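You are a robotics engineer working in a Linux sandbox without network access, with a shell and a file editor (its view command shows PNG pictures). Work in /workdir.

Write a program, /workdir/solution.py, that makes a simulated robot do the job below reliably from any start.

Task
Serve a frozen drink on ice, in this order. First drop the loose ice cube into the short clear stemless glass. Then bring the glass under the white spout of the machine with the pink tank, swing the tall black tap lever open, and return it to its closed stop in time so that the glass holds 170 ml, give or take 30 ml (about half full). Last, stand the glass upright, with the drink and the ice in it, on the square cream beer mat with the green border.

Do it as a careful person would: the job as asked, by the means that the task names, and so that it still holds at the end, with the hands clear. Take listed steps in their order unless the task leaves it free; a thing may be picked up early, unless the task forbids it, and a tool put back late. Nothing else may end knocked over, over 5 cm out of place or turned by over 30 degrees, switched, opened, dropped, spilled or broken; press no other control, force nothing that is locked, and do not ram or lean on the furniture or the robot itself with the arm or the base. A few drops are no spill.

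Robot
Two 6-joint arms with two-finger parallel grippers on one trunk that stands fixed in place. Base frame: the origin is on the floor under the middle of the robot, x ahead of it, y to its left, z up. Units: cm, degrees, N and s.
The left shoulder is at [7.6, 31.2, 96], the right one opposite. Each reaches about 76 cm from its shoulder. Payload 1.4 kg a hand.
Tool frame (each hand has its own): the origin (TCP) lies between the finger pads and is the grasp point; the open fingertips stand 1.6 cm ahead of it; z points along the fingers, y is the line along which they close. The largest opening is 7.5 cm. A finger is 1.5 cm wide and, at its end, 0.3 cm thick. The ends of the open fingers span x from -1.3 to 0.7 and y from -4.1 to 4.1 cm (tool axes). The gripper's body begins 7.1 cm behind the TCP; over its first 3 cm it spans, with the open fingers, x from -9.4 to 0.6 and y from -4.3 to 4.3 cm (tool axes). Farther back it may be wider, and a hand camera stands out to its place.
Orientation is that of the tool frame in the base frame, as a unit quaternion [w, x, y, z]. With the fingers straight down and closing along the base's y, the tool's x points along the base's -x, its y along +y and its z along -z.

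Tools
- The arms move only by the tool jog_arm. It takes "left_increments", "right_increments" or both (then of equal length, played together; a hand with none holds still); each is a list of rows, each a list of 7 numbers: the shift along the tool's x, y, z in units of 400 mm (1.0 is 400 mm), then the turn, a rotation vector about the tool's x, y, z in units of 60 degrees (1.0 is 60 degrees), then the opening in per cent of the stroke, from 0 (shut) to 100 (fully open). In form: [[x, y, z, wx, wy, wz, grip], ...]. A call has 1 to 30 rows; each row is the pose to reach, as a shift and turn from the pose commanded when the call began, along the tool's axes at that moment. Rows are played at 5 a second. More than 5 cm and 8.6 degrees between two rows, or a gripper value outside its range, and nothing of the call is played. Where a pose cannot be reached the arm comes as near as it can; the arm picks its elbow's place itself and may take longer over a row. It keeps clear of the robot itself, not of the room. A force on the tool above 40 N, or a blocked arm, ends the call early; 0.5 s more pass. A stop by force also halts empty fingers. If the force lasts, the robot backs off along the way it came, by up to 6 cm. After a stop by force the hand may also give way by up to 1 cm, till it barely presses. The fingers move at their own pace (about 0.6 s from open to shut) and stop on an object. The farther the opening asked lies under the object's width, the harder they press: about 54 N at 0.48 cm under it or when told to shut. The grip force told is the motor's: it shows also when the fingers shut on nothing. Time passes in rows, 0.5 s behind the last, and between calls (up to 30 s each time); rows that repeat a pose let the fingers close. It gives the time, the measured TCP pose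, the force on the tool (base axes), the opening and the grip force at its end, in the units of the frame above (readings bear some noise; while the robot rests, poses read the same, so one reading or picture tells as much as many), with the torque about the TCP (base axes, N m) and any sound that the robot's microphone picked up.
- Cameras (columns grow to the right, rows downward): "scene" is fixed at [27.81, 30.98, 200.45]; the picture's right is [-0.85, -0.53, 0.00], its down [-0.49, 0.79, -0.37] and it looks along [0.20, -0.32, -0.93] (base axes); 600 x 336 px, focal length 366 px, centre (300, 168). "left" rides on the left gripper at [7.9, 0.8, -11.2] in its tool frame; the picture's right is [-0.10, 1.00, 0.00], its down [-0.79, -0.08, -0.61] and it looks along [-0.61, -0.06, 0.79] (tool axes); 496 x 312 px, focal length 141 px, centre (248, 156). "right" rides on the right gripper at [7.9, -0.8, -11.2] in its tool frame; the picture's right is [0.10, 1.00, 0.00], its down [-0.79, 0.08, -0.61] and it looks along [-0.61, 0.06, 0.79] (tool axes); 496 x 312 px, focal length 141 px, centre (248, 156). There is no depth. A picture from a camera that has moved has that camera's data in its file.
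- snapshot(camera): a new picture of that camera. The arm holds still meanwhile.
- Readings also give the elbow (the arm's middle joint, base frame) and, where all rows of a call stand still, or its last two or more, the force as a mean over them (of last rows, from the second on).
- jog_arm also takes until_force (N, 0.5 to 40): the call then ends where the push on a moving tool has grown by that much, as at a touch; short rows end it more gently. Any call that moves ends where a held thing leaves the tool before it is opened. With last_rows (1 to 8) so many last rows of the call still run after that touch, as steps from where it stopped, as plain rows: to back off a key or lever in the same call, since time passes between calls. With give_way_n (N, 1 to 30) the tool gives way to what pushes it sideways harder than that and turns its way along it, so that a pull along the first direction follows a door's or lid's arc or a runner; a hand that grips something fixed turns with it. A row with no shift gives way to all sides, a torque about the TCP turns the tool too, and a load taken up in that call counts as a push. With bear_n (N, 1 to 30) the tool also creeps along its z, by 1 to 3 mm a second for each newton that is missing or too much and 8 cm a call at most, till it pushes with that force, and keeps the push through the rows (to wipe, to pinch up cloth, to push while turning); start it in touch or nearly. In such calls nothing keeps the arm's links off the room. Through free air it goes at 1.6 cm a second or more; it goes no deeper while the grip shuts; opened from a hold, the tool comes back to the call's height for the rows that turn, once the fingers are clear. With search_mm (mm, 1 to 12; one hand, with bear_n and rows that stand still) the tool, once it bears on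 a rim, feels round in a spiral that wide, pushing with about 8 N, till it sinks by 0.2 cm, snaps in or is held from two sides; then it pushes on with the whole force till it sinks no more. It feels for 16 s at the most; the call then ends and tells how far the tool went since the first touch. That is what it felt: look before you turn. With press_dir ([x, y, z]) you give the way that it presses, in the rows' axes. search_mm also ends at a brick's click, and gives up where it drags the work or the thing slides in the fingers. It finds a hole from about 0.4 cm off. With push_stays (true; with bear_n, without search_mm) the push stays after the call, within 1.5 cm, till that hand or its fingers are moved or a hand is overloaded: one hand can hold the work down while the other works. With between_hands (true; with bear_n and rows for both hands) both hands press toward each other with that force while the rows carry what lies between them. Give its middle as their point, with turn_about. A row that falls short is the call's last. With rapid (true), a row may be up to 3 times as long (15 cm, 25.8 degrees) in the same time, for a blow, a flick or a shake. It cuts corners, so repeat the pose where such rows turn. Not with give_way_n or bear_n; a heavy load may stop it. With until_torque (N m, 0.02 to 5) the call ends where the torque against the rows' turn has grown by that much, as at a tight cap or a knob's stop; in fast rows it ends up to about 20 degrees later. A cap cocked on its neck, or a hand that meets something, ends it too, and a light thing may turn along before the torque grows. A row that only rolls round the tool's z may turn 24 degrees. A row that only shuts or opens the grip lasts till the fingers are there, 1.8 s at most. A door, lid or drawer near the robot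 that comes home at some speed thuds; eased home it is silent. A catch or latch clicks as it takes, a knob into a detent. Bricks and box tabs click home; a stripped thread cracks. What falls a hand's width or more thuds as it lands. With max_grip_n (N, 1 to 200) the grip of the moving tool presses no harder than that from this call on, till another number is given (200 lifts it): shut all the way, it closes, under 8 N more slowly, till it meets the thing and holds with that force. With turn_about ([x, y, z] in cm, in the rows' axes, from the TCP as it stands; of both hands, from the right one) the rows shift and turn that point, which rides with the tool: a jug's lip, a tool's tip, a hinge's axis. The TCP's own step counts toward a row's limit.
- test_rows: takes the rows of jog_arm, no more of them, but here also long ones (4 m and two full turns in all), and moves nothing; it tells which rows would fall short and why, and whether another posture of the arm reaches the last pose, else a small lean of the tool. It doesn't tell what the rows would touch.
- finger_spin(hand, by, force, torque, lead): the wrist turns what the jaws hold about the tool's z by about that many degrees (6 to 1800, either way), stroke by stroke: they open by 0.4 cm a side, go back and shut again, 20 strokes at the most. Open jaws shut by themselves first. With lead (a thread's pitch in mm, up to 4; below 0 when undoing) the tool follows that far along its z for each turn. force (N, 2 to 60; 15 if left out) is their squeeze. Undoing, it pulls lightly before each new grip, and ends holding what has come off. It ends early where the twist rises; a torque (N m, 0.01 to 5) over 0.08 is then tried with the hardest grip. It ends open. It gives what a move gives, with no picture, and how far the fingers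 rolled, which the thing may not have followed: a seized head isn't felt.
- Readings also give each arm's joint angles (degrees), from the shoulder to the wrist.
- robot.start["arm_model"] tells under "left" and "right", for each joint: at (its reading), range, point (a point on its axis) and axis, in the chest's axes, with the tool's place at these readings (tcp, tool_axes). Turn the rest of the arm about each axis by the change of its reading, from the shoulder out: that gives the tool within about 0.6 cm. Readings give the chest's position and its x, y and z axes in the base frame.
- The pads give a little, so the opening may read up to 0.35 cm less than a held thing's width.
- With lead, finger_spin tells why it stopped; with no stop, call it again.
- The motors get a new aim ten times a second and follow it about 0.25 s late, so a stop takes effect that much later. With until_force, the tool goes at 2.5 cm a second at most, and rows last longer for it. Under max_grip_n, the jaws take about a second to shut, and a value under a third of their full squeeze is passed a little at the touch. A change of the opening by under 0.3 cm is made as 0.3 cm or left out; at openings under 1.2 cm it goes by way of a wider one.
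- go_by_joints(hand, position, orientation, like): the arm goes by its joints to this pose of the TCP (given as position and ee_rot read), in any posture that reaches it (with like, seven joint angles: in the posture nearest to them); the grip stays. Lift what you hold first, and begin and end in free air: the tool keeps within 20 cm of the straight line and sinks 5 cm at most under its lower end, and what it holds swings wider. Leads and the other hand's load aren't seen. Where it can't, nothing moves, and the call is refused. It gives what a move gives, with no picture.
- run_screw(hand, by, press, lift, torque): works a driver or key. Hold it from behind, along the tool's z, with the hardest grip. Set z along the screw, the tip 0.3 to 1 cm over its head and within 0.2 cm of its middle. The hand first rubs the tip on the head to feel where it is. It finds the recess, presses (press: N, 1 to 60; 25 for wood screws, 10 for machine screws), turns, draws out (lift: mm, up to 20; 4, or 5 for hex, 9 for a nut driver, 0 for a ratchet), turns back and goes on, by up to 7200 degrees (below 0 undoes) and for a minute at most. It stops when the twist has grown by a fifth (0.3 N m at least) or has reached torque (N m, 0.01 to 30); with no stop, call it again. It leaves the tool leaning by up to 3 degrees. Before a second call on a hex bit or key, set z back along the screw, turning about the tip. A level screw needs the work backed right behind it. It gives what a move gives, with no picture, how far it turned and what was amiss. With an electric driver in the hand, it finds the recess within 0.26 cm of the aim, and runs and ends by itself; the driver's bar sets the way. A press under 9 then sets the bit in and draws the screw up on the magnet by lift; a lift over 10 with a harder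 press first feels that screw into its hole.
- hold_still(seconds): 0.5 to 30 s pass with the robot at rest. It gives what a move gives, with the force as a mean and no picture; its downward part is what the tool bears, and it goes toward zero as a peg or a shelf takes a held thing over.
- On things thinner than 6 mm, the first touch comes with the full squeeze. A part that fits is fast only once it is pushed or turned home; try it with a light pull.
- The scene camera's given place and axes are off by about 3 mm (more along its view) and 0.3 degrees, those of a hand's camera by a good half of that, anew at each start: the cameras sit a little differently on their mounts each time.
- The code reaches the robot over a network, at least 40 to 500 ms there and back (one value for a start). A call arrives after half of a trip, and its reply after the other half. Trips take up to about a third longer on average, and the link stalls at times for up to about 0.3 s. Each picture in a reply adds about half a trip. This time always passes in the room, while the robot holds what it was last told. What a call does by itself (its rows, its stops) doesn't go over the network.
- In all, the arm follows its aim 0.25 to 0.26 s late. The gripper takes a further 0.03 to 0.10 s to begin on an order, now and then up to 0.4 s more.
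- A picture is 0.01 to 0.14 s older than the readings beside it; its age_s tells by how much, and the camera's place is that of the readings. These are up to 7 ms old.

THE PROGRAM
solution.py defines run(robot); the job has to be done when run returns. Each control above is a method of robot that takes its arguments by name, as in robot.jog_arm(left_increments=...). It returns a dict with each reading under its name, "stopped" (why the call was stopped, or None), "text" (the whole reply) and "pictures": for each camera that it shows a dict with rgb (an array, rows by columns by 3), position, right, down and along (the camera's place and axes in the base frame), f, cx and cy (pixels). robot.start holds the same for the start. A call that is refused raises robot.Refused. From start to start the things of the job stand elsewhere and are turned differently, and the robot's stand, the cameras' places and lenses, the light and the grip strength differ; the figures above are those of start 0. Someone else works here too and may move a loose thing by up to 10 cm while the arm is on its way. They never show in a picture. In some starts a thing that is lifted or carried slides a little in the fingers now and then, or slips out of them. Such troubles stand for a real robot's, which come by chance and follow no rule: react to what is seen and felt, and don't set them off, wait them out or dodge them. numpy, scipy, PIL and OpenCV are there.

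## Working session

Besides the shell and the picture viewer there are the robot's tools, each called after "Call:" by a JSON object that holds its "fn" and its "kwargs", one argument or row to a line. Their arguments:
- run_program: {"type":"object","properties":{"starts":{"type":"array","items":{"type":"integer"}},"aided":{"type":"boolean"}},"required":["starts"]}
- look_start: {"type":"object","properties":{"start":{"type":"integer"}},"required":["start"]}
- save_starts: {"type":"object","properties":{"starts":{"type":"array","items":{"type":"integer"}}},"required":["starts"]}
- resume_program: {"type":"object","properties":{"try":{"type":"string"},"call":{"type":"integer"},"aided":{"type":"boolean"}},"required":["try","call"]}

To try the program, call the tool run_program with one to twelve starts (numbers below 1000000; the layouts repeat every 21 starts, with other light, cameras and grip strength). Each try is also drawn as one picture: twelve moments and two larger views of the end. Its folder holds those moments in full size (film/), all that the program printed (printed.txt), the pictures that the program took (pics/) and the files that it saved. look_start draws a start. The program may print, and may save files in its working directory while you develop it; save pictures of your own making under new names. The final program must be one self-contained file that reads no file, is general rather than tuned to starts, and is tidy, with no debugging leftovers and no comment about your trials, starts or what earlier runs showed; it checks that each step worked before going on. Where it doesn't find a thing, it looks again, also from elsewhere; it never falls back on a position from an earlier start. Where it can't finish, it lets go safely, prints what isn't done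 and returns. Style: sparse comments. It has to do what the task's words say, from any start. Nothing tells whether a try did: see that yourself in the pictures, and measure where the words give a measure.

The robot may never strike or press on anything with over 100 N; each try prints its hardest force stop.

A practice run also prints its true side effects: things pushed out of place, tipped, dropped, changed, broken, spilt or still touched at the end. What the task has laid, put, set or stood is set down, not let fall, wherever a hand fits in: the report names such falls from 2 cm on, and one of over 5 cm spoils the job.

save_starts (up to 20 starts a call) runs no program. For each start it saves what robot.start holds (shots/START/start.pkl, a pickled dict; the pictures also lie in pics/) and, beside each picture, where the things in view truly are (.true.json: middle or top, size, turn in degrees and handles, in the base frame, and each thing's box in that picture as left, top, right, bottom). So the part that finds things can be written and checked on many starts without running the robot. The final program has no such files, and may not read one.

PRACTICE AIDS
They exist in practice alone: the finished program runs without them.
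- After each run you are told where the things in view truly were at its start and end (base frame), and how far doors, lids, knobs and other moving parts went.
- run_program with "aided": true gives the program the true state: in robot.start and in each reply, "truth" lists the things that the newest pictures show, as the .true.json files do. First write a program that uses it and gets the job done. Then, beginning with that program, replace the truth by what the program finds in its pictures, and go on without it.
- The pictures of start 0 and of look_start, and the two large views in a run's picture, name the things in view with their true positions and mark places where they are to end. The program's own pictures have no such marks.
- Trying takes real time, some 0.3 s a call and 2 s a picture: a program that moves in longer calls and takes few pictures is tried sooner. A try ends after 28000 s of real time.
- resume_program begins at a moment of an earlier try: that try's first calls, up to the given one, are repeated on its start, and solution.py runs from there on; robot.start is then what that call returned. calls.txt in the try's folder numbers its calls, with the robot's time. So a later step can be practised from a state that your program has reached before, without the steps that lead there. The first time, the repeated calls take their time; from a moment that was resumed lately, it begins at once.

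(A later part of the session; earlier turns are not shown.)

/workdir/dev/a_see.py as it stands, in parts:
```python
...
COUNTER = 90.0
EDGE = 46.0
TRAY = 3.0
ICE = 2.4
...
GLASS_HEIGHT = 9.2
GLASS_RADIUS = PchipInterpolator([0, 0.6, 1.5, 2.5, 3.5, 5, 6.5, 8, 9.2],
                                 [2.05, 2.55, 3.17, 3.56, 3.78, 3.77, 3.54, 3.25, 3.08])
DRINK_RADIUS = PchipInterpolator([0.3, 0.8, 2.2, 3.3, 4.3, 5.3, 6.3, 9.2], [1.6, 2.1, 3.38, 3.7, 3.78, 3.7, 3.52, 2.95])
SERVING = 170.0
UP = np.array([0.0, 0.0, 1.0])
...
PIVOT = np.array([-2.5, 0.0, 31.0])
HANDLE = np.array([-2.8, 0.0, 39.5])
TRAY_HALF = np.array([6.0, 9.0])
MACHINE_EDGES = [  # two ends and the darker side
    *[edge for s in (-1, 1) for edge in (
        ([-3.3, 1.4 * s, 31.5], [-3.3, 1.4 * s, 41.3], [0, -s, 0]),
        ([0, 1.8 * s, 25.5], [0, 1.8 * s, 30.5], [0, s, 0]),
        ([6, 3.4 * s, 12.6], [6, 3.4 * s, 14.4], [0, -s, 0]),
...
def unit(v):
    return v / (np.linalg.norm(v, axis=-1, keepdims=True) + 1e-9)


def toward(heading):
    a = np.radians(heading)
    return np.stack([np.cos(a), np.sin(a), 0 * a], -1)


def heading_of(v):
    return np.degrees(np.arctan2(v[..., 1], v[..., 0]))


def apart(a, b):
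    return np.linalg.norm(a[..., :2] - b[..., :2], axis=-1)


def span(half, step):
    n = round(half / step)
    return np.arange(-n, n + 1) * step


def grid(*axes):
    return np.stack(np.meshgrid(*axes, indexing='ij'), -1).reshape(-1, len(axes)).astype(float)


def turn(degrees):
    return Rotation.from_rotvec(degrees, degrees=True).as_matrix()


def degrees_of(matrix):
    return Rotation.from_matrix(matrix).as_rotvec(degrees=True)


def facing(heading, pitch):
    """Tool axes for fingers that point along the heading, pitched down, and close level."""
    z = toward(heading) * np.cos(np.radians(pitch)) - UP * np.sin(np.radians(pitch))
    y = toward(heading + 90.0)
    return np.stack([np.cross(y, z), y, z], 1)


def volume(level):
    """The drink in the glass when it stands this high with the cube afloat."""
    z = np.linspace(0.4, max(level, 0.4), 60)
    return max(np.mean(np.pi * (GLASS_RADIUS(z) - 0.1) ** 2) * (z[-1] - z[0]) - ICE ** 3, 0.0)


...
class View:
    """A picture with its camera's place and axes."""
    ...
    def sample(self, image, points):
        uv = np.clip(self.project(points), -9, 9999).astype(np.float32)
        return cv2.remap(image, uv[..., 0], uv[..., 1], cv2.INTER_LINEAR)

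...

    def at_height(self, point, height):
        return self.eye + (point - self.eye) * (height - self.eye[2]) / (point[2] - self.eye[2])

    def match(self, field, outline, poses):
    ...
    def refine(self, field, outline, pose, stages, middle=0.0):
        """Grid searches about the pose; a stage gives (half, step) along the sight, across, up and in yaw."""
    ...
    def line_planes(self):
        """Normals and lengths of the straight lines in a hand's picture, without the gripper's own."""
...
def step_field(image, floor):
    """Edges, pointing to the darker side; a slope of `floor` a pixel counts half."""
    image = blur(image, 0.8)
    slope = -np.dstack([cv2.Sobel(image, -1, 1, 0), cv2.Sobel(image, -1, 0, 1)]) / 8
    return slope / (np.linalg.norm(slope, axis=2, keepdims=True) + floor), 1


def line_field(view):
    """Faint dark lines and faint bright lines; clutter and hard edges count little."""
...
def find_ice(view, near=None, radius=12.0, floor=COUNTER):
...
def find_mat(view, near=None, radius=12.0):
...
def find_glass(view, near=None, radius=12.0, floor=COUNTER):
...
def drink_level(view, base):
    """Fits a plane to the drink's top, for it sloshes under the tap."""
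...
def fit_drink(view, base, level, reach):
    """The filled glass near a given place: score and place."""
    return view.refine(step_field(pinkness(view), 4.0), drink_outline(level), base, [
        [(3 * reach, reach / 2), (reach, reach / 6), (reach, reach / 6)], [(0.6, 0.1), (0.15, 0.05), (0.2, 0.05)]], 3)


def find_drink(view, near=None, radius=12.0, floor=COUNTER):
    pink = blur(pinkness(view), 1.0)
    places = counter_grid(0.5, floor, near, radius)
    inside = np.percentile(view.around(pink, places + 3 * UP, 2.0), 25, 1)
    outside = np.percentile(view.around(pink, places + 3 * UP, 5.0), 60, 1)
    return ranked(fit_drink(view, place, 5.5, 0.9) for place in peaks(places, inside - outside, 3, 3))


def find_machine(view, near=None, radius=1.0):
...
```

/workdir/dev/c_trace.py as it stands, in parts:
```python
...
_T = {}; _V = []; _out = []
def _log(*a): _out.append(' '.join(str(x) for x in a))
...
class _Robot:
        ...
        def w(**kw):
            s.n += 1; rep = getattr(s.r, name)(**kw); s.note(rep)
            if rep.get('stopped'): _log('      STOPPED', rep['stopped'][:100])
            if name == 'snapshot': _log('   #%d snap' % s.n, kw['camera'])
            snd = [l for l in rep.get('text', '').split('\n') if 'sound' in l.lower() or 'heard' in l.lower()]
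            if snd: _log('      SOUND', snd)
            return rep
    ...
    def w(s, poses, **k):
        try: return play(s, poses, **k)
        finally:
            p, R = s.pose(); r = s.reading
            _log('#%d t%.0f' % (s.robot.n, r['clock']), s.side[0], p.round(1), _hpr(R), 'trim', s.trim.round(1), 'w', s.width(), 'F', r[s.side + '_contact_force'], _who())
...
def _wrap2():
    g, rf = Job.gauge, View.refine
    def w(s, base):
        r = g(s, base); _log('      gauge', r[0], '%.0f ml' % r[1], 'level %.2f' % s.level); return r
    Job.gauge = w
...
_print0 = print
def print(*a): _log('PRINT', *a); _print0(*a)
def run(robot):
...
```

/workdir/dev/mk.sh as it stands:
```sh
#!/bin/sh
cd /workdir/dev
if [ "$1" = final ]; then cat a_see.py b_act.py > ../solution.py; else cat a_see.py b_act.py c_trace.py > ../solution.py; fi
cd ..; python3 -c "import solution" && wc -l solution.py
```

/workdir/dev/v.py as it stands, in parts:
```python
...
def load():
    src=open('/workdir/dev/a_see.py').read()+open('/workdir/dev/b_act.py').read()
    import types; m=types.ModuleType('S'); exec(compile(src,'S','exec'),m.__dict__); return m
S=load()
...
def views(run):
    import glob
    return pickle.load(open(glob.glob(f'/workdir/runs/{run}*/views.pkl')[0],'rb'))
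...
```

```bash
cd /workdir && python3 - <<'E'
s=open('dev/a_see.py').read()
def rep(a,b):
    global s
    assert s.count(a)==1,(s.count(a),a)
    s=s.replace(a,b)
rep("PchipInterpolator([0.3, 0.8, 2.2, 3.3, 4.3, 5.3, 6.3, 9.2], [1.6, 2.1, 3.38, 3.7, 3.78, 3.7, 3.52, 2.95])",
    "PchipInterpolator([0.4, 1.2, 2.2, 3.1, 4, 5, 6, 9.2], [1.74, 2.54, 3.48, 3.67, 3.8, 3.65, 3.48, 2.95])")
rep("""    z = np.linspace(0.4, max(level, 0.4), 60)
    return max(np.mean(np.pi * (GLASS_RADIUS(z) - 0.1) ** 2) * (z[-1] - z[0]) - ICE ** 3, 0.0)
""","""    z = np.linspace(0.3, max(level, 0.3), 60)
    return max(np.mean(np.pi * GLASS_RADIUS(z) ** 2) * (z[-1] - z[0]) - ICE ** 3, 0.0)
""")
rep("""    def at_height(self, point, height):
        return self.eye + (point - self.eye) * (height - self.eye[2]) / (point[2] - self.eye[2])
""",'''    def at_height(self, pose, height):
        """The pose, slid along the line of sight to this height."""
        return np.r_[self.eye + (pose[:3] - self.eye) * (height - self.eye[2]) / (pose[2] - self.eye[2]), pose[3:]]
''')
rep("""TRAY_HALF = np.array([6.0, 9.0])
""","""TRAY_HALF = np.array([6.0, 9.0])
KEEP_OFF = np.array([  # x, y, radius, and how far ahead of its grasp point a hand can meet it
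    [0, 0, 1.8, 1.5], [4.3, 7.5, 1, 1.5], [2.5, 10.5, 0, -7], *[[x, 11.5, 0, 1.5] for x in (6, 10, 14, 18)],
    [-7, 74, 3.7, 4]])
""")
open('dev/a_see.py','w').write(s)
E
cat > dev/b_act.py <<'E'


# The arms

OPEN = 7.5
HAND = np.array([  # balls about the half-open fingers, the body and the camera: tool x, y, z and radius
    *[[x, side * y, z, r] for side in (-1, 1) for x, y, z, r in (
        (-0.3, 2.4, 0.6, 1.0), (-1.0, 2.6, -2.5, 1.5), *[(x, 4.1, -5.6, 1.1) for x in (-0.4, -2, -4, -6, -8.6)])],
    [-4.4, 0, -10, 6.0], [8.5, 0.8, -12, 2.8], [3, 0, -13, 3.0]])
TWISTS = grid(*[span(8, 1)] * 3)


class Setback(Exception):
    """A step went wrong, and may be tried again."""


def drawn_back(place, heading, x):
    """The place, drawn back against the heading till it lies no farther out than x."""
    ahead = toward(heading)
    return place[:3] - ahead * max(place[0] - x, 0) / max(ahead[0], 0.5)


class Arm:
    """Takes and gives true poses: the motors' readings are set right by what the hand's camera sees."""

    def __init__(self, robot, side):
        self.robot, self.side = robot, side
        self.inward = -1 if side == 'left' else 1
        self.foot = np.array([6.0, -30.0 * self.inward, 0.0])
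        self.reading = robot.start
        self.sent = self.read()
        self.twist = np.eye(3)
        self.votes = np.zeros(len(TWISTS))
        self.rise, self.rise_weight = 0.0, 0.0
        self.trim, self.sag = np.zeros(6), 0.0
        self.opening = OPEN
        self.holding = None
        self.parked = self.astray = False

    def read(self):
        w, *xyz = self.reading[self.side + '_ee_rot']
        return np.array(self.reading[self.side + '_position'], float), Rotation.from_quat([*xyz, w]).as_matrix()

    def pose(self):
        position, axes = self.read()
        return position + UP * self.rise, axes @ self.twist

    def for_motors(self, position, axes):
        out = toward(self.bearing(position))
        return (position + self.trim[:3] + self.sag * (UP + 0.33 * out) - UP * self.rise,
                turn(self.trim[3:] + 1.6 * self.sag * np.cross(out, UP)) @ axes @ self.twist.T)

    def width(self):
        return self.reading[self.side + '_grip_width']

    def bearing(self, place):
        return heading_of(place[:3] - self.foot)

    def reaches(self, position, axes, stretch=50.6):
        """Whether the pose leaves the elbow bent, for a straight arm shakes, and the wrist within its range."""
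        axes = axes @ self.twist.T
        wrist = position - UP * (96 + self.rise) - self.foot - 16.65 * axes[:, 2] - 4.4 * axes[:, 0]
        out = toward(heading_of(wrist))
        pointing = unit(np.array([axes[:, 2] @ out, axes[2, 2]]))
        r, z = np.array([wrist @ out - 2, wrist[2]]) - 7.4 * pointing
        if not 13 < np.hypot(r, z) < stretch:
            return False
        bend = np.arccos((r * r + z * z - 26.4 ** 2 - 25.22 ** 2) / (2 * 26.4 * 25.22))
        forearm = np.arctan2(r, z) - np.arctan2(25.22 * np.sin(bend), 26.4 + 25.22 * np.cos(bend)) + bend
        return abs(np.degrees(np.arctan2(*pointing) - forearm) - 13.76) < 84

    def post(self, inward, distance, height, pitch):
        heading = self.inward * inward
        return self.foot + toward(heading) * distance + UP * height, facing(heading, pitch)

    def play(self, poses, **options):
        origin, axes = self.sent
        rows = [[*(p - origin) @ axes / 40, *degrees_of(axes.T @ r) / 60, self.opening / OPEN * 100] for p, r in poses]
        self.reading = self.robot.jog_arm(**{self.side + '_increments': np.array(rows).tolist()}, **options)
        self.sent, self.parked = poses[-1], False
        if self.reading['stopped'] or 'out of reach' in self.reading['text']:
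            self.sent, self.trim, self.astray = self.read(), np.zeros(6), True
            raise Setback(f"the {self.side} arm {self.reading['stopped'] or 'fell short'}")

    def glide(self, pose, pace=3.0):
        (start, axes), (end, end_axes) = self.sent, self.for_motors(*pose)
        swing = degrees_of(axes.T @ end_axes)
        count = min(int(1.5 * max(np.linalg.norm(end - start), np.linalg.norm(swing) / 2) / pace) + 2, 30)
        t = np.arange(1, count + 1) / count
        self.play([(start + (end - start) * u, axes @ turn(swing * u)) for u in t * t * (3 - 2 * t)])

    def travel(self, pose):
        self.trim = np.zeros(6)
        self.glide(pose)

    def come_to(self, pose):
        """Lines up over the counter's edge first, so that the hand goes in lengthwise."""
        if pose is None:
            raise Setback(f'the {self.side} arm cannot reach')
        position, axes = pose
        if position[0] > EDGE + 4 and abs((self.pose()[0] - position) @ axes[:, 1]) > 6:
            self.travel((drawn_back(position, heading_of(axes[:, 2]), EDGE + 4), axes))
        self.travel(pose)

    def reach(self, pose, tolerance=0.25, pace=2.0):
        """Goes there, and makes up for friction: the hand stays low on its way up or inward, high on its way down."""
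        step = pose[0] - self.pose()[0]
        self.trim[2] = np.clip(np.clip(step[2], -0.5, 0.8) + max(-step @ toward(self.bearing(pose[0])), 0), -0.5, 0.9)
        self.glide(pose, pace)
        limit = np.repeat([2.0, 4.0], 3)
        for _ in range(4):
            position, axes = self.pose()
            miss = np.r_[pose[0] - position, degrees_of(pose[1] @ axes.T)]
            if np.linalg.norm(miss[:3] * [1, 1, 0.7]) < tolerance and np.linalg.norm(miss[3:]) < 2.5:
                break
            self.trim = np.clip(self.trim + 0.9 * miss, -limit, limit)
            self.glide(pose, 1.0)

    def grip(self, opening, force=40):
        self.opening = opening
        self.play([self.sent] * 4, max_grip_n=force)
        return self.width()

    def rest(self):
        for _ in range(5):
            before = self.read()[0]
            self.reading = self.robot.hold_still(seconds=0.5)
            if np.linalg.norm(self.read()[0] - before) < 0.12:
                break

    def unfold(self):
        inward = self.inward * self.bearing(self.read()[0])
        self.travel(self.post(inward, 27, 104, 72))
        self.travel(self.post(inward / 2, 28, 107, 66))
        self.park()

    def withdraw(self):
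        position, axes = self.pose()
        heading = heading_of(axes[:, 2])
        if position[0] > EDGE - 3 and position[2] < COUNTER + 10:
            position[2] = COUNTER + 12
            while position[0] > EDGE and not self.reaches(position, axes):
                position -= toward(heading)
            self.travel((position, axes))
        if position[0] > EDGE + 4:
            position[2] = max(position[2], COUNTER + 14)
            self.travel((drawn_back(position, heading, EDGE), axes))

    def park(self):
        if self.parked:
            return
        self.withdraw()
        self.travel(self.post(-6, 31, 111, 50))
        if self.astray:  # a stop has left the motors' aim unknown
            *xyz, w = Rotation.from_matrix(self.sent[1]).as_quat().tolist()
            self.reading = self.robot.go_by_joints(hand=self.side, position=self.sent[0].tolist(), orientation=[w, *xyz])
        self.parked, self.astray = True, False

    def look(self, calibrate=True):
        if calibrate:
            self.rest()
        view = View(self.robot.snapshot(camera=self.side)['pictures'][self.side])
        position, axes = self.read()
        if calibrate:
            normals, lengths = view.line_planes()
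            self.square_up(normals @ axes, lengths, axes)
        error = axes @ self.twist @ axes.T
        view.eye = position + error @ (view.eye - position) + UP * self.rise
        view.axes = view.axes @ error.T
        return view

    def square_up(self, normals, lengths, axes):
        """Finds the hand's true tilt: most lines in the room run along the base's axes."""
        first = not self.votes.any()
        off = np.abs(np.einsum('qij,nj->qni', axes @ turn(TWISTS), normals)).min(2)
        self.votes += np.exp(-0.5 * (off / 0.014) ** 2) @ lengths
        best = TWISTS[self.votes.argmax()]
        known = not first and np.linalg.norm(best - degrees_of(self.twist)) < 2.5
        prior = self.twist if known else turn(best)
        twist, firmness = prior, 2000 if known else 50
        for blurry in (0.02, 0.015, 0.01, 0.01, 0.007, 0.007, 0.007):
            seen = normals @ twist.T
            along = axes[np.abs(seen @ axes.T).argmin(1)]
            miss, slope = (seen * along).sum(1), np.cross(seen, along)
            weight = lengths * np.minimum(lengths, 60) / (1 + (miss / blurry) ** 2) ** 2
            pull = slope.T @ (weight * miss) + firmness * np.radians(degrees_of(twist @ prior.T))
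            step = np.linalg.solve(slope.T @ (slope * weight[:, None]) + firmness * np.eye(3), pull)
            twist = turn(-np.degrees(step)) @ twist
        self.twist = twist

    def level_by(self, view, seen, height, weight):
        """Sets the arm's height right by a thing whose height is known, and gives the thing's place after that."""
        self.rise_weight = min(self.rise_weight, 2.0) + weight
        shift = (height - seen[2]) * weight / self.rise_weight
        self.rise += shift
        view.eye = view.eye + UP * shift
        return np.r_[seen[:2], seen[2] + shift, seen[3:]]


# The job

GRIP_HEIGHT = 7.6
CARRY_GAP = 2.0
CARRY_PITCH = {'left': 25, 'right': 21}
POSTS = [(20, 39, 115, 45), None, (32, 44, 113, 42), (6, 42, 115, 45)]


def surest(found, least, lead=1.0):
    """The best candidate's pose, if it is good enough and well ahead of those elsewhere."""
    if not found or found[0][0] < least:
        return None
    score, pose = found[0]
    return None if any(apart(p, pose) > 3 and s * lead > score for s, p in found[1:]) else pose


class Job:
    def __init__(self, robot):
        self.robot = robot
        self.left, self.right = Arm(robot, 'left'), Arm(robot, 'right')
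        self.machine = self.glass = self.mat = None
        self.level = 0.0
        self.cube = self.hang = self.pitch = self.first_width = self.lever = None
        self.setbacks = 0

    def other(self, arm):
        return self.right if arm is self.left else self.left

    def use(self, arm):
        self.other(arm).park()
        return arm

    # Places and ways

    def tray_gap(self, place):
        return np.linalg.norm(np.maximum(abs(place[..., :2] - self.machine[:2]) - TRAY_HALF, 0), axis=-1)

    def floor(self, place):
        return COUNTER + TRAY * (self.tray_gap(place) == 0)

    def standing(self, place):
        return np.r_[place[:2], self.floor(place)]

    def leeway(self, place, heading, half_width):
        """The gap between the fixed things and the lane that a hand needs on its way to the place."""
        offset = self.machine[:2] + KEEP_OFF[:, :2] - place[:2]
        ahead = offset @ toward(heading)[:2] - KEEP_OFF[:, 3]
        aside = abs(offset @ toward(heading + 90)[:2]) - half_width
        return (np.where(ahead > 0, np.hypot(ahead, np.maximum(aside, 0)), aside) - KEEP_OFF[:, 2]).min()

    def aim(self, arm, place):
        straight = arm.bearing(place)
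        swerves = span(25 if self.tray_gap(place) > 0 else 0, 2.5)
        return straight + max(swerves, key=lambda s: min(self.leeway(place, straight + s, 6.3), 2) - 0.04 * abs(s))

    def pointing_at(self, arm, place, back, up, steepest, flattest, stretch=50.6):
        """A pose short of the place and over it, as steep as the arm can; None if it can't."""
        heading = self.aim(arm, place)
        position = place[:3] - back * toward(heading) + UP * up
        poses = ((position, facing(heading, pitch)) for pitch in range(steepest, flattest - 1, -1))
        return next((pose for pose in poses if arm.reaches(*pose, stretch)), None)

    # Looking round

    def locate(self, name, find, first):
        """Looks over the counter from one place after another till the thing shows."""
        stands = [(arm, post) for post in POSTS for arm in ((first, self.other(first)) if post else (None,))]
        skip = self.setbacks // 2 % 3
        for arm, post in stands[skip:] + stands[:skip]:
            if arm:
                self.use(arm).withdraw()
                arm.travel(arm.post(*post))
            place = find(arm.look() if arm else View(self.robot.snapshot(camera='scene')['pictures']['scene']))
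            if place is not None:
                return place
        raise Setback(f'the {name} is not to be seen')

    def see_glass(self, view, near=None, radius=12.0):
        floor = COUNTER if near is None else self.floor(near)
        if self.level > 2.5:
            return surest(find_drink(view, near, radius, floor), 0.55)
        return surest(find_glass(view, near, radius, floor), 0.33, 1.2)

    def locate_glass(self):
        def find(view):
            place = self.see_glass(view)
            if place is None and self.setbacks:
                place = self.see_glass(view, self.machine, 6)
            return None if place is None else view.at_height(place + 4 * UP, self.floor(place) + 4) - 4 * UP
        self.glass = self.locate('glass', find, self.right)

    def locate_ice(self):
        def find(view):
            ice = surest(find_ice(view), 0.8)
            return None if ice is None else view.at_height(ice, COUNTER + ICE / 2)
        return self.locate('ice cube', find, self.left)

    def locate_mat(self, arm):
        def find(view):
            mat = surest(find_mat(view), 0.5 if self.setbacks else 0.68)
            return None if mat is None else view.at_height(mat, COUNTER + 0.15)
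        self.mat = self.locate('mat', find, arm)

    def sight_machine(self, near):
        view = self.right.look()
        machine = surest(find_machine(view, near), 0.5)
        if machine is not None:
            self.machine = self.right.level_by(view, machine, COUNTER, 3.0)
        return machine is not None

    def survey(self):
        for arm in (self.left, self.right):
            if not arm.votes.any():
                arm.unfold()
                arm.look()
        for post in ((5, 34, 118, 20), (15, 30, 118, 24), (-8, 32, 118, 24)):
            self.use(self.right).travel(self.right.post(*post))
            if self.sight_machine(None):
                break
        else:
            raise Setback('the machine is not to be seen')
        arm = self.use(self.left)
        arm.travel(arm.post(*POSTS[0]))
        view = arm.look()
        mat = surest(find_mat(view), 0.68)
        if mat is not None:
            arm.level_by(view, mat, COUNTER + 0.15, 1.0)

    # The glass

    def sight_glass(self, arm):
        """Looks at the glass from a little way off."""
        if self.glass is None:
            self.locate_glass()
        self.use(arm)
        for _ in range(3):
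            expected = self.standing(self.glass)
            stance = (12, 16, 28, 24) if self.tray_gap(expected) < 3 else (10, 18, 40, 20)
            arm.come_to(self.pointing_at(arm, expected, *stance))
            view = arm.look()
            self.glass = self.see_glass(view, expected)
            if self.glass is None:
                raise Setback('the glass is not where it was')
            if apart(self.glass, expected) < 3:
                self.glass = arm.level_by(view, self.glass, self.floor(self.glass), 1.0)
                return view
        raise Setback('the glass keeps moving')

    def hover_pose(self, arm, glass):
        if arm.holding == 'ice':
            return self.pointing_at(arm, glass, 1.5, 13.4, 38, 24)
        steep = self.pointing_at(arm, glass, 1.5, 12.3, 37, 26) if self.tray_gap(glass) >= 3 else None
        return steep or self.pointing_at(arm, glass, 4, 10.8, 22, 18)

    def hover(self, arm):
        """Comes over the glass, and makes sure that it is still there."""
        for _ in range(4):
            pose = self.hover_pose(arm, self.glass)
            arm.come_to(pose)
            view = arm.look()
            if self.level > 2.5:
                score, seen = fit_drink(view, self.glass, self.level, 0.45)
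                there = score > 0.55
            else:
                score, seen = view.refine(line_field(view), glass_outline, self.glass,
                                          [[(0.8, 0.1), (0.5, 0.05), (0.5, 0.05)]], 4)
                there = score > 0.1
            if there and apart(seen, self.glass) < 0.9:
                self.glass = 0.3 * self.glass + 0.7 * seen
                return
            arm.travel((pose[0] + 3 * UP - 5 * toward(heading_of(pose[1][:, 2])), pose[1]))
            self.sight_glass(arm)
        raise Setback('the glass keeps moving')

    def can_carry(self, arm, place):
        pitch = CARRY_PITCH[arm.side]
        return self.pointing_at(arm, self.standing(place), 0, GRIP_HEIGHT + CARRY_GAP, pitch, pitch, 49.5) is not None

    def take_glass(self, arm):
        """Takes the glass that the hand has just sighted."""
        self.hover(arm)
        pose = self.pointing_at(arm, self.glass, 0, GRIP_HEIGHT + 2.2, CARRY_PITCH[arm.side], 17)
        if pose is None:
            raise Setback('the glass is out of reach')
        arm.reach(pose, 0.4, 1.5)
        arm.reach((self.glass + UP * GRIP_HEIGHT, pose[1]), 0.22, 1.5)
        self.first_width = arm.grip(0, 38)
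        if not 6.5 < self.first_width < 7.4:
            raise Setback('the fingers missed the glass')
        self.glass = self.standing(self.glass)
        self.hang, self.pitch = arm.pose()[0][2] - self.glass[2], -np.degrees(np.arcsin(pose[1][2, 2]))
        arm.holding, arm.sag = 'glass', 1.35 + volume(self.level) / 100

    def hold_pose(self, arm, place, height):
        """The pose that has the glass's foot at this height. The glass tapers, so a slide shows in the opening."""
        slide = max(self.first_width - arm.width() - 0.04, 0) / 0.38
        position = np.r_[place[:2], height + self.hang + slide]
        return position, facing(self.aim(arm, position), self.pitch)

    def carry(self, arm, place):
        """Keeps the glass low all the way, and the tall fingers in front of the spout and the machine."""
        lane = self.machine[0] - 4
        stops = [drawn_back(end, self.aim(arm, end), lane if end[1] < self.machine[1] + 25 else np.inf)
                 for end in (self.glass, place)]
        if (self.tray_gap(self.glass) == 0) != (self.tray_gap(place) == 0):
            stops.insert(1, np.array([lane, self.machine[1] + TRAY_HALF[1] + 6.5, 0]))
        held = None
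        for end in [*stops, place]:
            if apart(end, self.glass) < 1 and end is not place:
                continue
            over_tray = self.tray_gap(np.linspace(self.glass, end, 20)).min() < 5
            height = COUNTER + CARRY_GAP + TRAY * over_tray
            if height != held:
                arm.reach(self.hold_pose(arm, self.glass, height), 0.5, 1.4)
            arm.trim, held = np.zeros(6), height
            arm.reach(self.hold_pose(arm, end, height), 0.4 if end is place else 0.9, 1.4)
            self.glass = self.standing(end)
            if arm.width() < 6.3:
                raise Setback('the glass slips')

    def set_down(self, arm):
        pose = self.hold_pose(arm, self.glass, self.glass[2] - 0.6)
        arm.trim[2] = 0
        arm.glide(pose, 0.6)
        arm.trim, arm.sag = np.zeros(6), 0.0
        arm.glide(pose, 0.6)
        position, axes = arm.pose()
        arm.holding = None
        arm.grip(OPEN)
        arm.glide((position + 3.2 * UP - 0.5 * axes[:, 2], axes), 1.5)
        arm.glide((position + 4.5 * UP - 6 * toward(heading_of(axes[:, 2])), axes))

    def free_spot(self, avoid):
        """A bare place that both arms reach."""
        arm = self.use(self.left)
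        arm.withdraw()
        arm.travel(arm.post(*POSTS[0]))
        view = arm.look()
        edges = np.linalg.norm(step_field(np.log(view.rgb[..., 1] + 20), 0.1)[0], axis=2)
        places = grid(np.arange(EDGE + 6.5, EDGE + 16), np.arange(-12, 14), [COUNTER])
        clutter = view.sample(edges, places[:, None] + grid(span(4, 0.5), span(4, 0.5), [0])).max(1)
        cost = np.maximum(apart(places, self.left.foot), apart(places, self.right.foot)) + 15 * clutter
        cost += 5 * np.maximum(7 - self.tray_gap(places), 0) + 3 * np.maximum(13 - apart(places, avoid), 0)
        return places[cost.argmin()]

    def move_aside(self, arm, avoid):
        spot = self.free_spot(avoid)
        self.sight_glass(arm)
        self.take_glass(arm)
        self.carry(arm, spot)
        self.set_down(arm)

    # The ice

    def ice_poses(self, ice):
        """The poses to look, to aim and to grip: square to the cube and clear of the glass. None if there are none."""
        arm, best = self.left, (-np.inf, None)
        for swerve, pitch in grid(span(50, 5), np.arange(34, 61, 2)):
            heading = arm.bearing(ice) + swerve
            axes = facing(heading, pitch)
            grip = ice[:3] + 0.9 * UP - toward(heading) * (0.55 if pitch > 38 else 1.1)
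            places = grip + 11 * UP - 9 * toward(heading), grip - 4 * axes[:, 2] + UP, grip
            if not all(arm.reaches(place, axes, 50.7) for place in places):
                continue
            balls = np.array([*places, (places[0] + places[1]) / 2])[:, None] + HAND[:, :3] @ axes.T
            gaps = np.hypot(np.maximum(apart(balls, self.glass) - 3.8, 0),
                            np.maximum(balls[..., 2] - COUNTER - GLASS_HEIGHT, 0)) - HAND[:, 3]
            gap = min(gaps.min(), self.leeway(ice, heading, 5.1), 2)
            askew = abs((heading - ice[3] + 45) % 90 - 45)
            merit = 25 * gap - max(askew - 8, 0) - 0.4 * abs(swerve) - 0.7 * abs(pitch - 54)
            if gap > 0.3 and merit > best[0]:
                best = merit, [(place, axes) for place in places]
        return best[1]

    def sight_ice(self, near, weight):
        view = self.left.look()
        ice = surest(find_ice(view, near), 0.78)
        if ice is None:
            raise Setback('the ice cube is not where it was')
        if apart(ice, near) < 3:
            ice = self.left.level_by(view, ice, COUNTER + ICE / 2, weight)
        return view.at_height(ice, COUNTER + ICE / 2)

    def take_ice(self, ice):
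        arm = self.use(self.left)
        arm.opening = 5.0
        for _ in range(5):
            planned, poses = ice, self.ice_poses(ice)
            if poses is None:
                raise Setback('there is no way to the ice cube')
            far, near, grip = poses
            arm.come_to(far)
            ice = self.sight_ice(ice, 0.7)
            if apart(ice, planned) > 2:
                continue
            before = ice
            arm.reach((near[0] + ice[:3] - planned[:3], near[1]), 0.4)
            ice = self.sight_ice(ice, 1.5)
            if apart(ice, before) < 1:
                break
            arm.travel(far)
        else:
            raise Setback('the ice cube keeps moving')
        arm.reach((grip[0] + ice[:3] - planned[:3], grip[1]), 0.3, 1.2)
        position, axes = arm.pose()
        if not 1.9 < arm.grip(0, 20) < 3.6:
            raise Setback('the fingers missed the ice cube')
        arm.holding = 'ice'
        self.cube = (ice[:3] - position) @ axes * [1, 0, 1]
        arm.glide((position - 2 * axes[:, 2] + 2 * UP, axes), 1.5)
        lifted = drawn_back(ice, heading_of(axes[:, 2]), max(ice[0] - 4, EDGE + 4))
        arm.travel(self.pointing_at(arm, lifted, 0, 12.5, 45, 15) or far)
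        if arm.width() < 1.9:
            raise Setback('the ice cube slipped out')

    def ice_in_glass(self, view):
        ice = surest(find_ice(view, self.glass, 1.5, self.glass[2] + 0.5), 0.6)
        return ice is not None and apart(view.at_height(ice, self.glass[2] + 1.7), self.glass) < 1.8

    def drop_pose(self, glass):
        return self.pointing_at(self.left, glass, 0.5, GLASS_HEIGHT + 3, 45, 24)

    def add_ice(self):
        arm, ice = self.left, None
        if self.glass is None:
            self.locate_glass()
        if not arm.holding:
            if self.cube is not None and self.drop_pose(self.glass) and self.ice_in_glass(self.sight_glass(arm)):
                return
            ice = self.locate_ice()
        if not self.drop_pose(self.glass + toward(arm.bearing(self.glass))) or not (arm.holding or self.ice_poses(ice)):
            self.move_aside(self.right, self.machine if arm.holding else ice)
        self.sight_glass(arm)
        if not arm.holding:
            self.take_ice(ice)
        self.hover(arm)
        pose = self.drop_pose(self.glass)
        if pose is None:
            raise Setback('the glass is out of reach')
        axes = pose[1]
        arm.reach((self.glass + UP * (GLASS_HEIGHT + 1.5) - axes @ self.cube, axes), 0.3, 1.2)
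        arm.holding = None
        arm.grip(4.2)
        arm.glide((arm.pose()[0] + 2 * UP - 2 * axes[:, 2], axes))
        arm.opening = OPEN
        if not self.ice_in_glass(self.sight_glass(arm)):
            raise Setback('the ice cube is not in the glass')

    # The tap

    def bring_to_spout(self):
        arm = self.right
        for _ in range(3):
            self.sight_glass(arm)
            if apart(self.glass, self.machine) < 1.5:
                return
            self.take_glass(arm)
            self.carry(arm, self.machine - [0.4, 0, 0])
            self.set_down(arm)
        raise Setback('the glass is not under the spout')

    def take_lever(self):
        arm = self.use(self.right)
        arm.travel((self.machine + [-18, 0, 24], facing(0, 24)))
        arm.travel((self.machine + [-17, 0, 30], facing(0, 20)))
        if not self.sight_machine(self.machine):
            raise Setback('the lever is not to be seen')
        arm.travel((self.machine + HANDLE - [6, 0, 0], facing(0, 0)))
        arm.reach((self.machine + HANDLE, facing(0, 0)), 0.3, 1.5)
        if not 2.5 < arm.grip(0, 20) < 3.5:
            raise Setback('the fingers missed the lever')
        arm.holding = 'lever'
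        self.lever = arm.sent[0] + PIVOT - HANDLE, arm.sent

    def swing(self, angle, wait=0, stay=0):
        """Turns the held lever to this angle, with so many rows of rest before and after."""
        pivot, (position, axes) = self.lever
        now = -degrees_of(self.right.sent[1] @ axes.T)[1]
        angles = [now] * wait + [*np.linspace(now, angle, int(abs(angle - now) / 7.5) + 2)[1:]] + [angle] * stay
        self.right.play([(pivot + turn([0, -a, 0]) @ (position - pivot), turn([0, -a, 0]) @ axes) for a in angles])

    def leave_lever(self):
        arm = self.right
        arm.holding = None
        arm.grip(OPEN)
        arm.glide((self.machine + HANDLE - [11, 0, 2], facing(0, 3)))

    def gauge(self):
        """The amount in the glass, as the left hand sees it."""
        view, level = self.left.look(calibrate=False), max(self.level, 3)
        glass = self.glass
        for reach in (1.2, 0.3):
            score, glass = fit_drink(view, glass, level, reach)
            level = drink_level(view, glass)
        if score < 0.5:
            return 0.0
        self.glass, self.level = glass, level
        return volume(level)

    def pour(self, amount):
        """Opens wide, throttles, watches the level, and shuts when its rise says that it is time."""
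        angle, wait = 9, 0
        times, amounts = [], []
        try:
            if amount < 40:
                self.swing(35, stay=2)
            self.swing(angle)
            begun = self.right.reading['clock']
            while True:
                times.append(self.robot.hold_still(seconds=0.5)['clock'])
                amounts.append(self.gauge())
                if amounts[-1] < 15 or times[-1] > begun + 60:
                    raise Setback('no drink runs into the glass')
                if len(times) < 2:
                    if amounts[0] > SERVING - 15:
                        break
                    continue
                rate, period = np.polyfit(times, amounts, 1)[0], times[-1] - times[-2]
                if rate < 2 and times[-1] - times[0] > 5 and angle < 20:
                    angle, times, amounts = angle + 2, [], []
                    self.swing(angle)
                    continue
                rate = np.average([rate, 6], weights=[len(times) * np.var(times), 3])
                amount = np.mean((amounts + rate * (times[-1] - np.array(times)))[-4:])
                remains = (SERVING - amount) / max(rate, 1) - 0.6 * period - 0.25
                if remains < period:
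                    wait = int(np.clip(remains * 5, 0, 20))
                    break
        finally:
            self.swing(-6, wait, 3)

    def fill(self):
        if self.setbacks:
            self.bring_to_spout()
        self.take_lever()
        watcher, place = self.left, self.standing(self.glass)
        back = max(17, apart(place, watcher.foot) - 65)
        watcher.travel(self.pointing_at(watcher, place, back + 14, 14, 35, 20))
        watcher.come_to(self.pointing_at(watcher, place, back, 10, 28, 20))
        view = watcher.look()
        amount = self.gauge()
        if not amount and surest(find_ice(view, place, 2, place[2] + 0.5), 0.6) is None:
            raise Setback('the glass is no longer under the spout')
        for _ in range(3):
            if amount > SERVING - 15:
                break
            self.pour(amount)
            self.robot.hold_still(seconds=3)
            amount = self.gauge()
        self.leave_lever()
        self.robot.hold_still(seconds=3)
        later = self.gauge()
        if later > amount + 10:
            raise Setback('the tap still runs')
        if later < SERVING - 25:
            raise Setback('the glass is not full enough')

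    # The mat

    def serve(self):
        if self.glass is None:
            self.locate_glass()
        self.locate_mat(self.left)
        able = [arm for arm in (self.right, self.left) if self.can_carry(arm, self.glass)] or [self.right]
        if not any(self.can_carry(arm, self.mat) for arm in able):
            self.move_aside(able[0], self.mat)
            able = [self.other(able[0])]
        arm = min(able, key=lambda arm: apart(self.mat, arm.foot))
        self.locate_mat(arm)
        if not self.can_carry(arm, self.mat):
            raise Setback('the mat is out of reach')
        self.sight_glass(arm)
        if apart(self.glass, self.mat) > 1.5:
            self.take_glass(arm)
            self.carry(arm, self.mat[:3])
            self.set_down(arm)
        view = self.sight_glass(arm)
        mat = surest(find_mat(view, self.glass, 4), 0.45)
        if mat is None or apart(view.at_height(mat, COUNTER + 0.15), self.glass) > 2.0:
            raise Setback('the glass is not on the mat')

    def make_safe(self):
        """Shuts the tap, stands the glass down where it last stopped and draws the hands back."""
        for arm in (self.right, self.left):
            if arm.holding == 'lever':
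                arm.reach((self.machine + HANDLE + [0.8, 0, 0], facing(0, 4)))
                self.leave_lever()
            elif arm.holding == 'glass' and arm.width() > 5.5:
                height = max(arm.pose()[0][2] - self.hang, self.glass[2] + 1)
                arm.glide(self.hold_pose(arm, self.glass, height), 1.4)
                self.set_down(arm)
            elif not (arm.holding == 'ice' and arm.width() > 1.9) and arm.opening < OPEN:
                if arm.holding == 'glass':
                    self.glass = self.standing(arm.pose()[0])
                arm.holding, arm.sag = None, 0.0
                arm.grip(OPEN)
        for arm in sorted((self.left, self.right), key=lambda arm: arm.pose()[0][2]):
            arm.park()

    def attempt(self, step):
        self.setbacks = 0
        while self.setbacks < 6:
            try:
                if self.setbacks:
                    self.make_safe()
                step()
                return True
            except (Setback, self.robot.Refused) as trouble:
                print(f'Setback: {trouble}')
                self.setbacks += 1
        return False


def run(robot):
    job = Job(robot)
    steps = [('find the machine', job.survey), ('drop the ice cube into the glass', job.add_ice),
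             ('bring the glass under the spout', job.bring_to_spout), ('fill the glass', job.fill),
             ('stand the glass on the mat', job.serve)]
    while steps and job.attempt(steps[0][1]):
        steps.pop(0)
    job.attempt(job.make_safe)
    if steps:
        print('Not done: ' + ', '.join(name for name, _ in steps))
    else:
        print(f'Served about {volume(job.level):.0f} ml on ice.')
E
python3 - <<'E'
t=open('/workdir/dev/c_trace.py').read()
t=t.replace("""    def w(s, base):
        r = g(s, base); _log('      gauge', r[0], '%.0f ml' % r[1], 'level %.2f' % s.level); return r""","""    def w(s):
        r = g(s); _log('      gauge', s.glass, '%.0f ml' % r, 'level %.2f' % s.level, 'true %.0f' % (187 + (_T['cube'][0][2] - 97.6) * 41.5) if 'cube' in _T else ''); return r""")
t=t.replace("def print(*a): _log('PRINT', *a); _print0(*a)","def print(*a): _log('PRINT', *a); _print0(str(a[0])[:110])")
open('/workdir/dev/c_trace.py','w').write(t)
E
sh dev/mk.sh; cd dev; python3 - <<'E'
from v import *
print([round(S.volume(l)) for l in (3,4,5,5.2,5.6,6)])
for r in ('014','015_start2','015_start3'):
    v=[v for v in views(r) if v['who'].startswith('gauge')][0]
    p=np.array(v['T']['glass'][0])-[0,0,4.6]
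    print(S.find_ice(S.View(v['pic']),p,2,93.5), S.find_ice(S.View(v['pic']),p+[-5,-5,0],2,93.5)[:1])
E
```

```text
1158 solution.py
[72, 116, 161, 170, 187, 204]
[(np.float64(0.8612433398058966), array([ 63.76, -29.37,  95.1 ,  30.  ])), (np.float64(0.8603975993783728), array([ 63.54, -29.14,  95.14,  30.  ])), (np.float64(0.2825983874486751), array([ 62.04, -34.26,  93.5 ,  24.  ]))] [(np.float64(0.39969764312364203), array([ 57.22, -36.65,  93.53,  39.  ]))]
[(np.float64(0.862146502610318), array([ 64.29, -30.19,  94.59,  36.  ])), (np.float64(0.8409367894366273), array([ 62.93, -28.74,  94.91,  36.  ])), (np.float64(0.4128505229861386), array([ 57.17, -28.58,  94.73, -27.  ]))] [(np.float64(0.40600686431492733), array([ 59.93, -33.77,  93.39, -33.  ]))]
[(np.float64(0.854456022980272), array([ 60.1 , -19.5 ,  95.47, -30.  ])), (np.float64(0.7985431174364043), array([ 58.49, -18.2 ,  95.72, -42.  ])), (np.float64(0.344549496938297), array([ 60.8 , -18.12,  95.52,   0.  ])), (np.float64(0.11646041216038253), array([ 61.95, -16.74,  95.38, -39.  ]))] [(np.float64(0.445100133118439), array([ 55.87, -20.24,  94.67,   0.  ]))]
```

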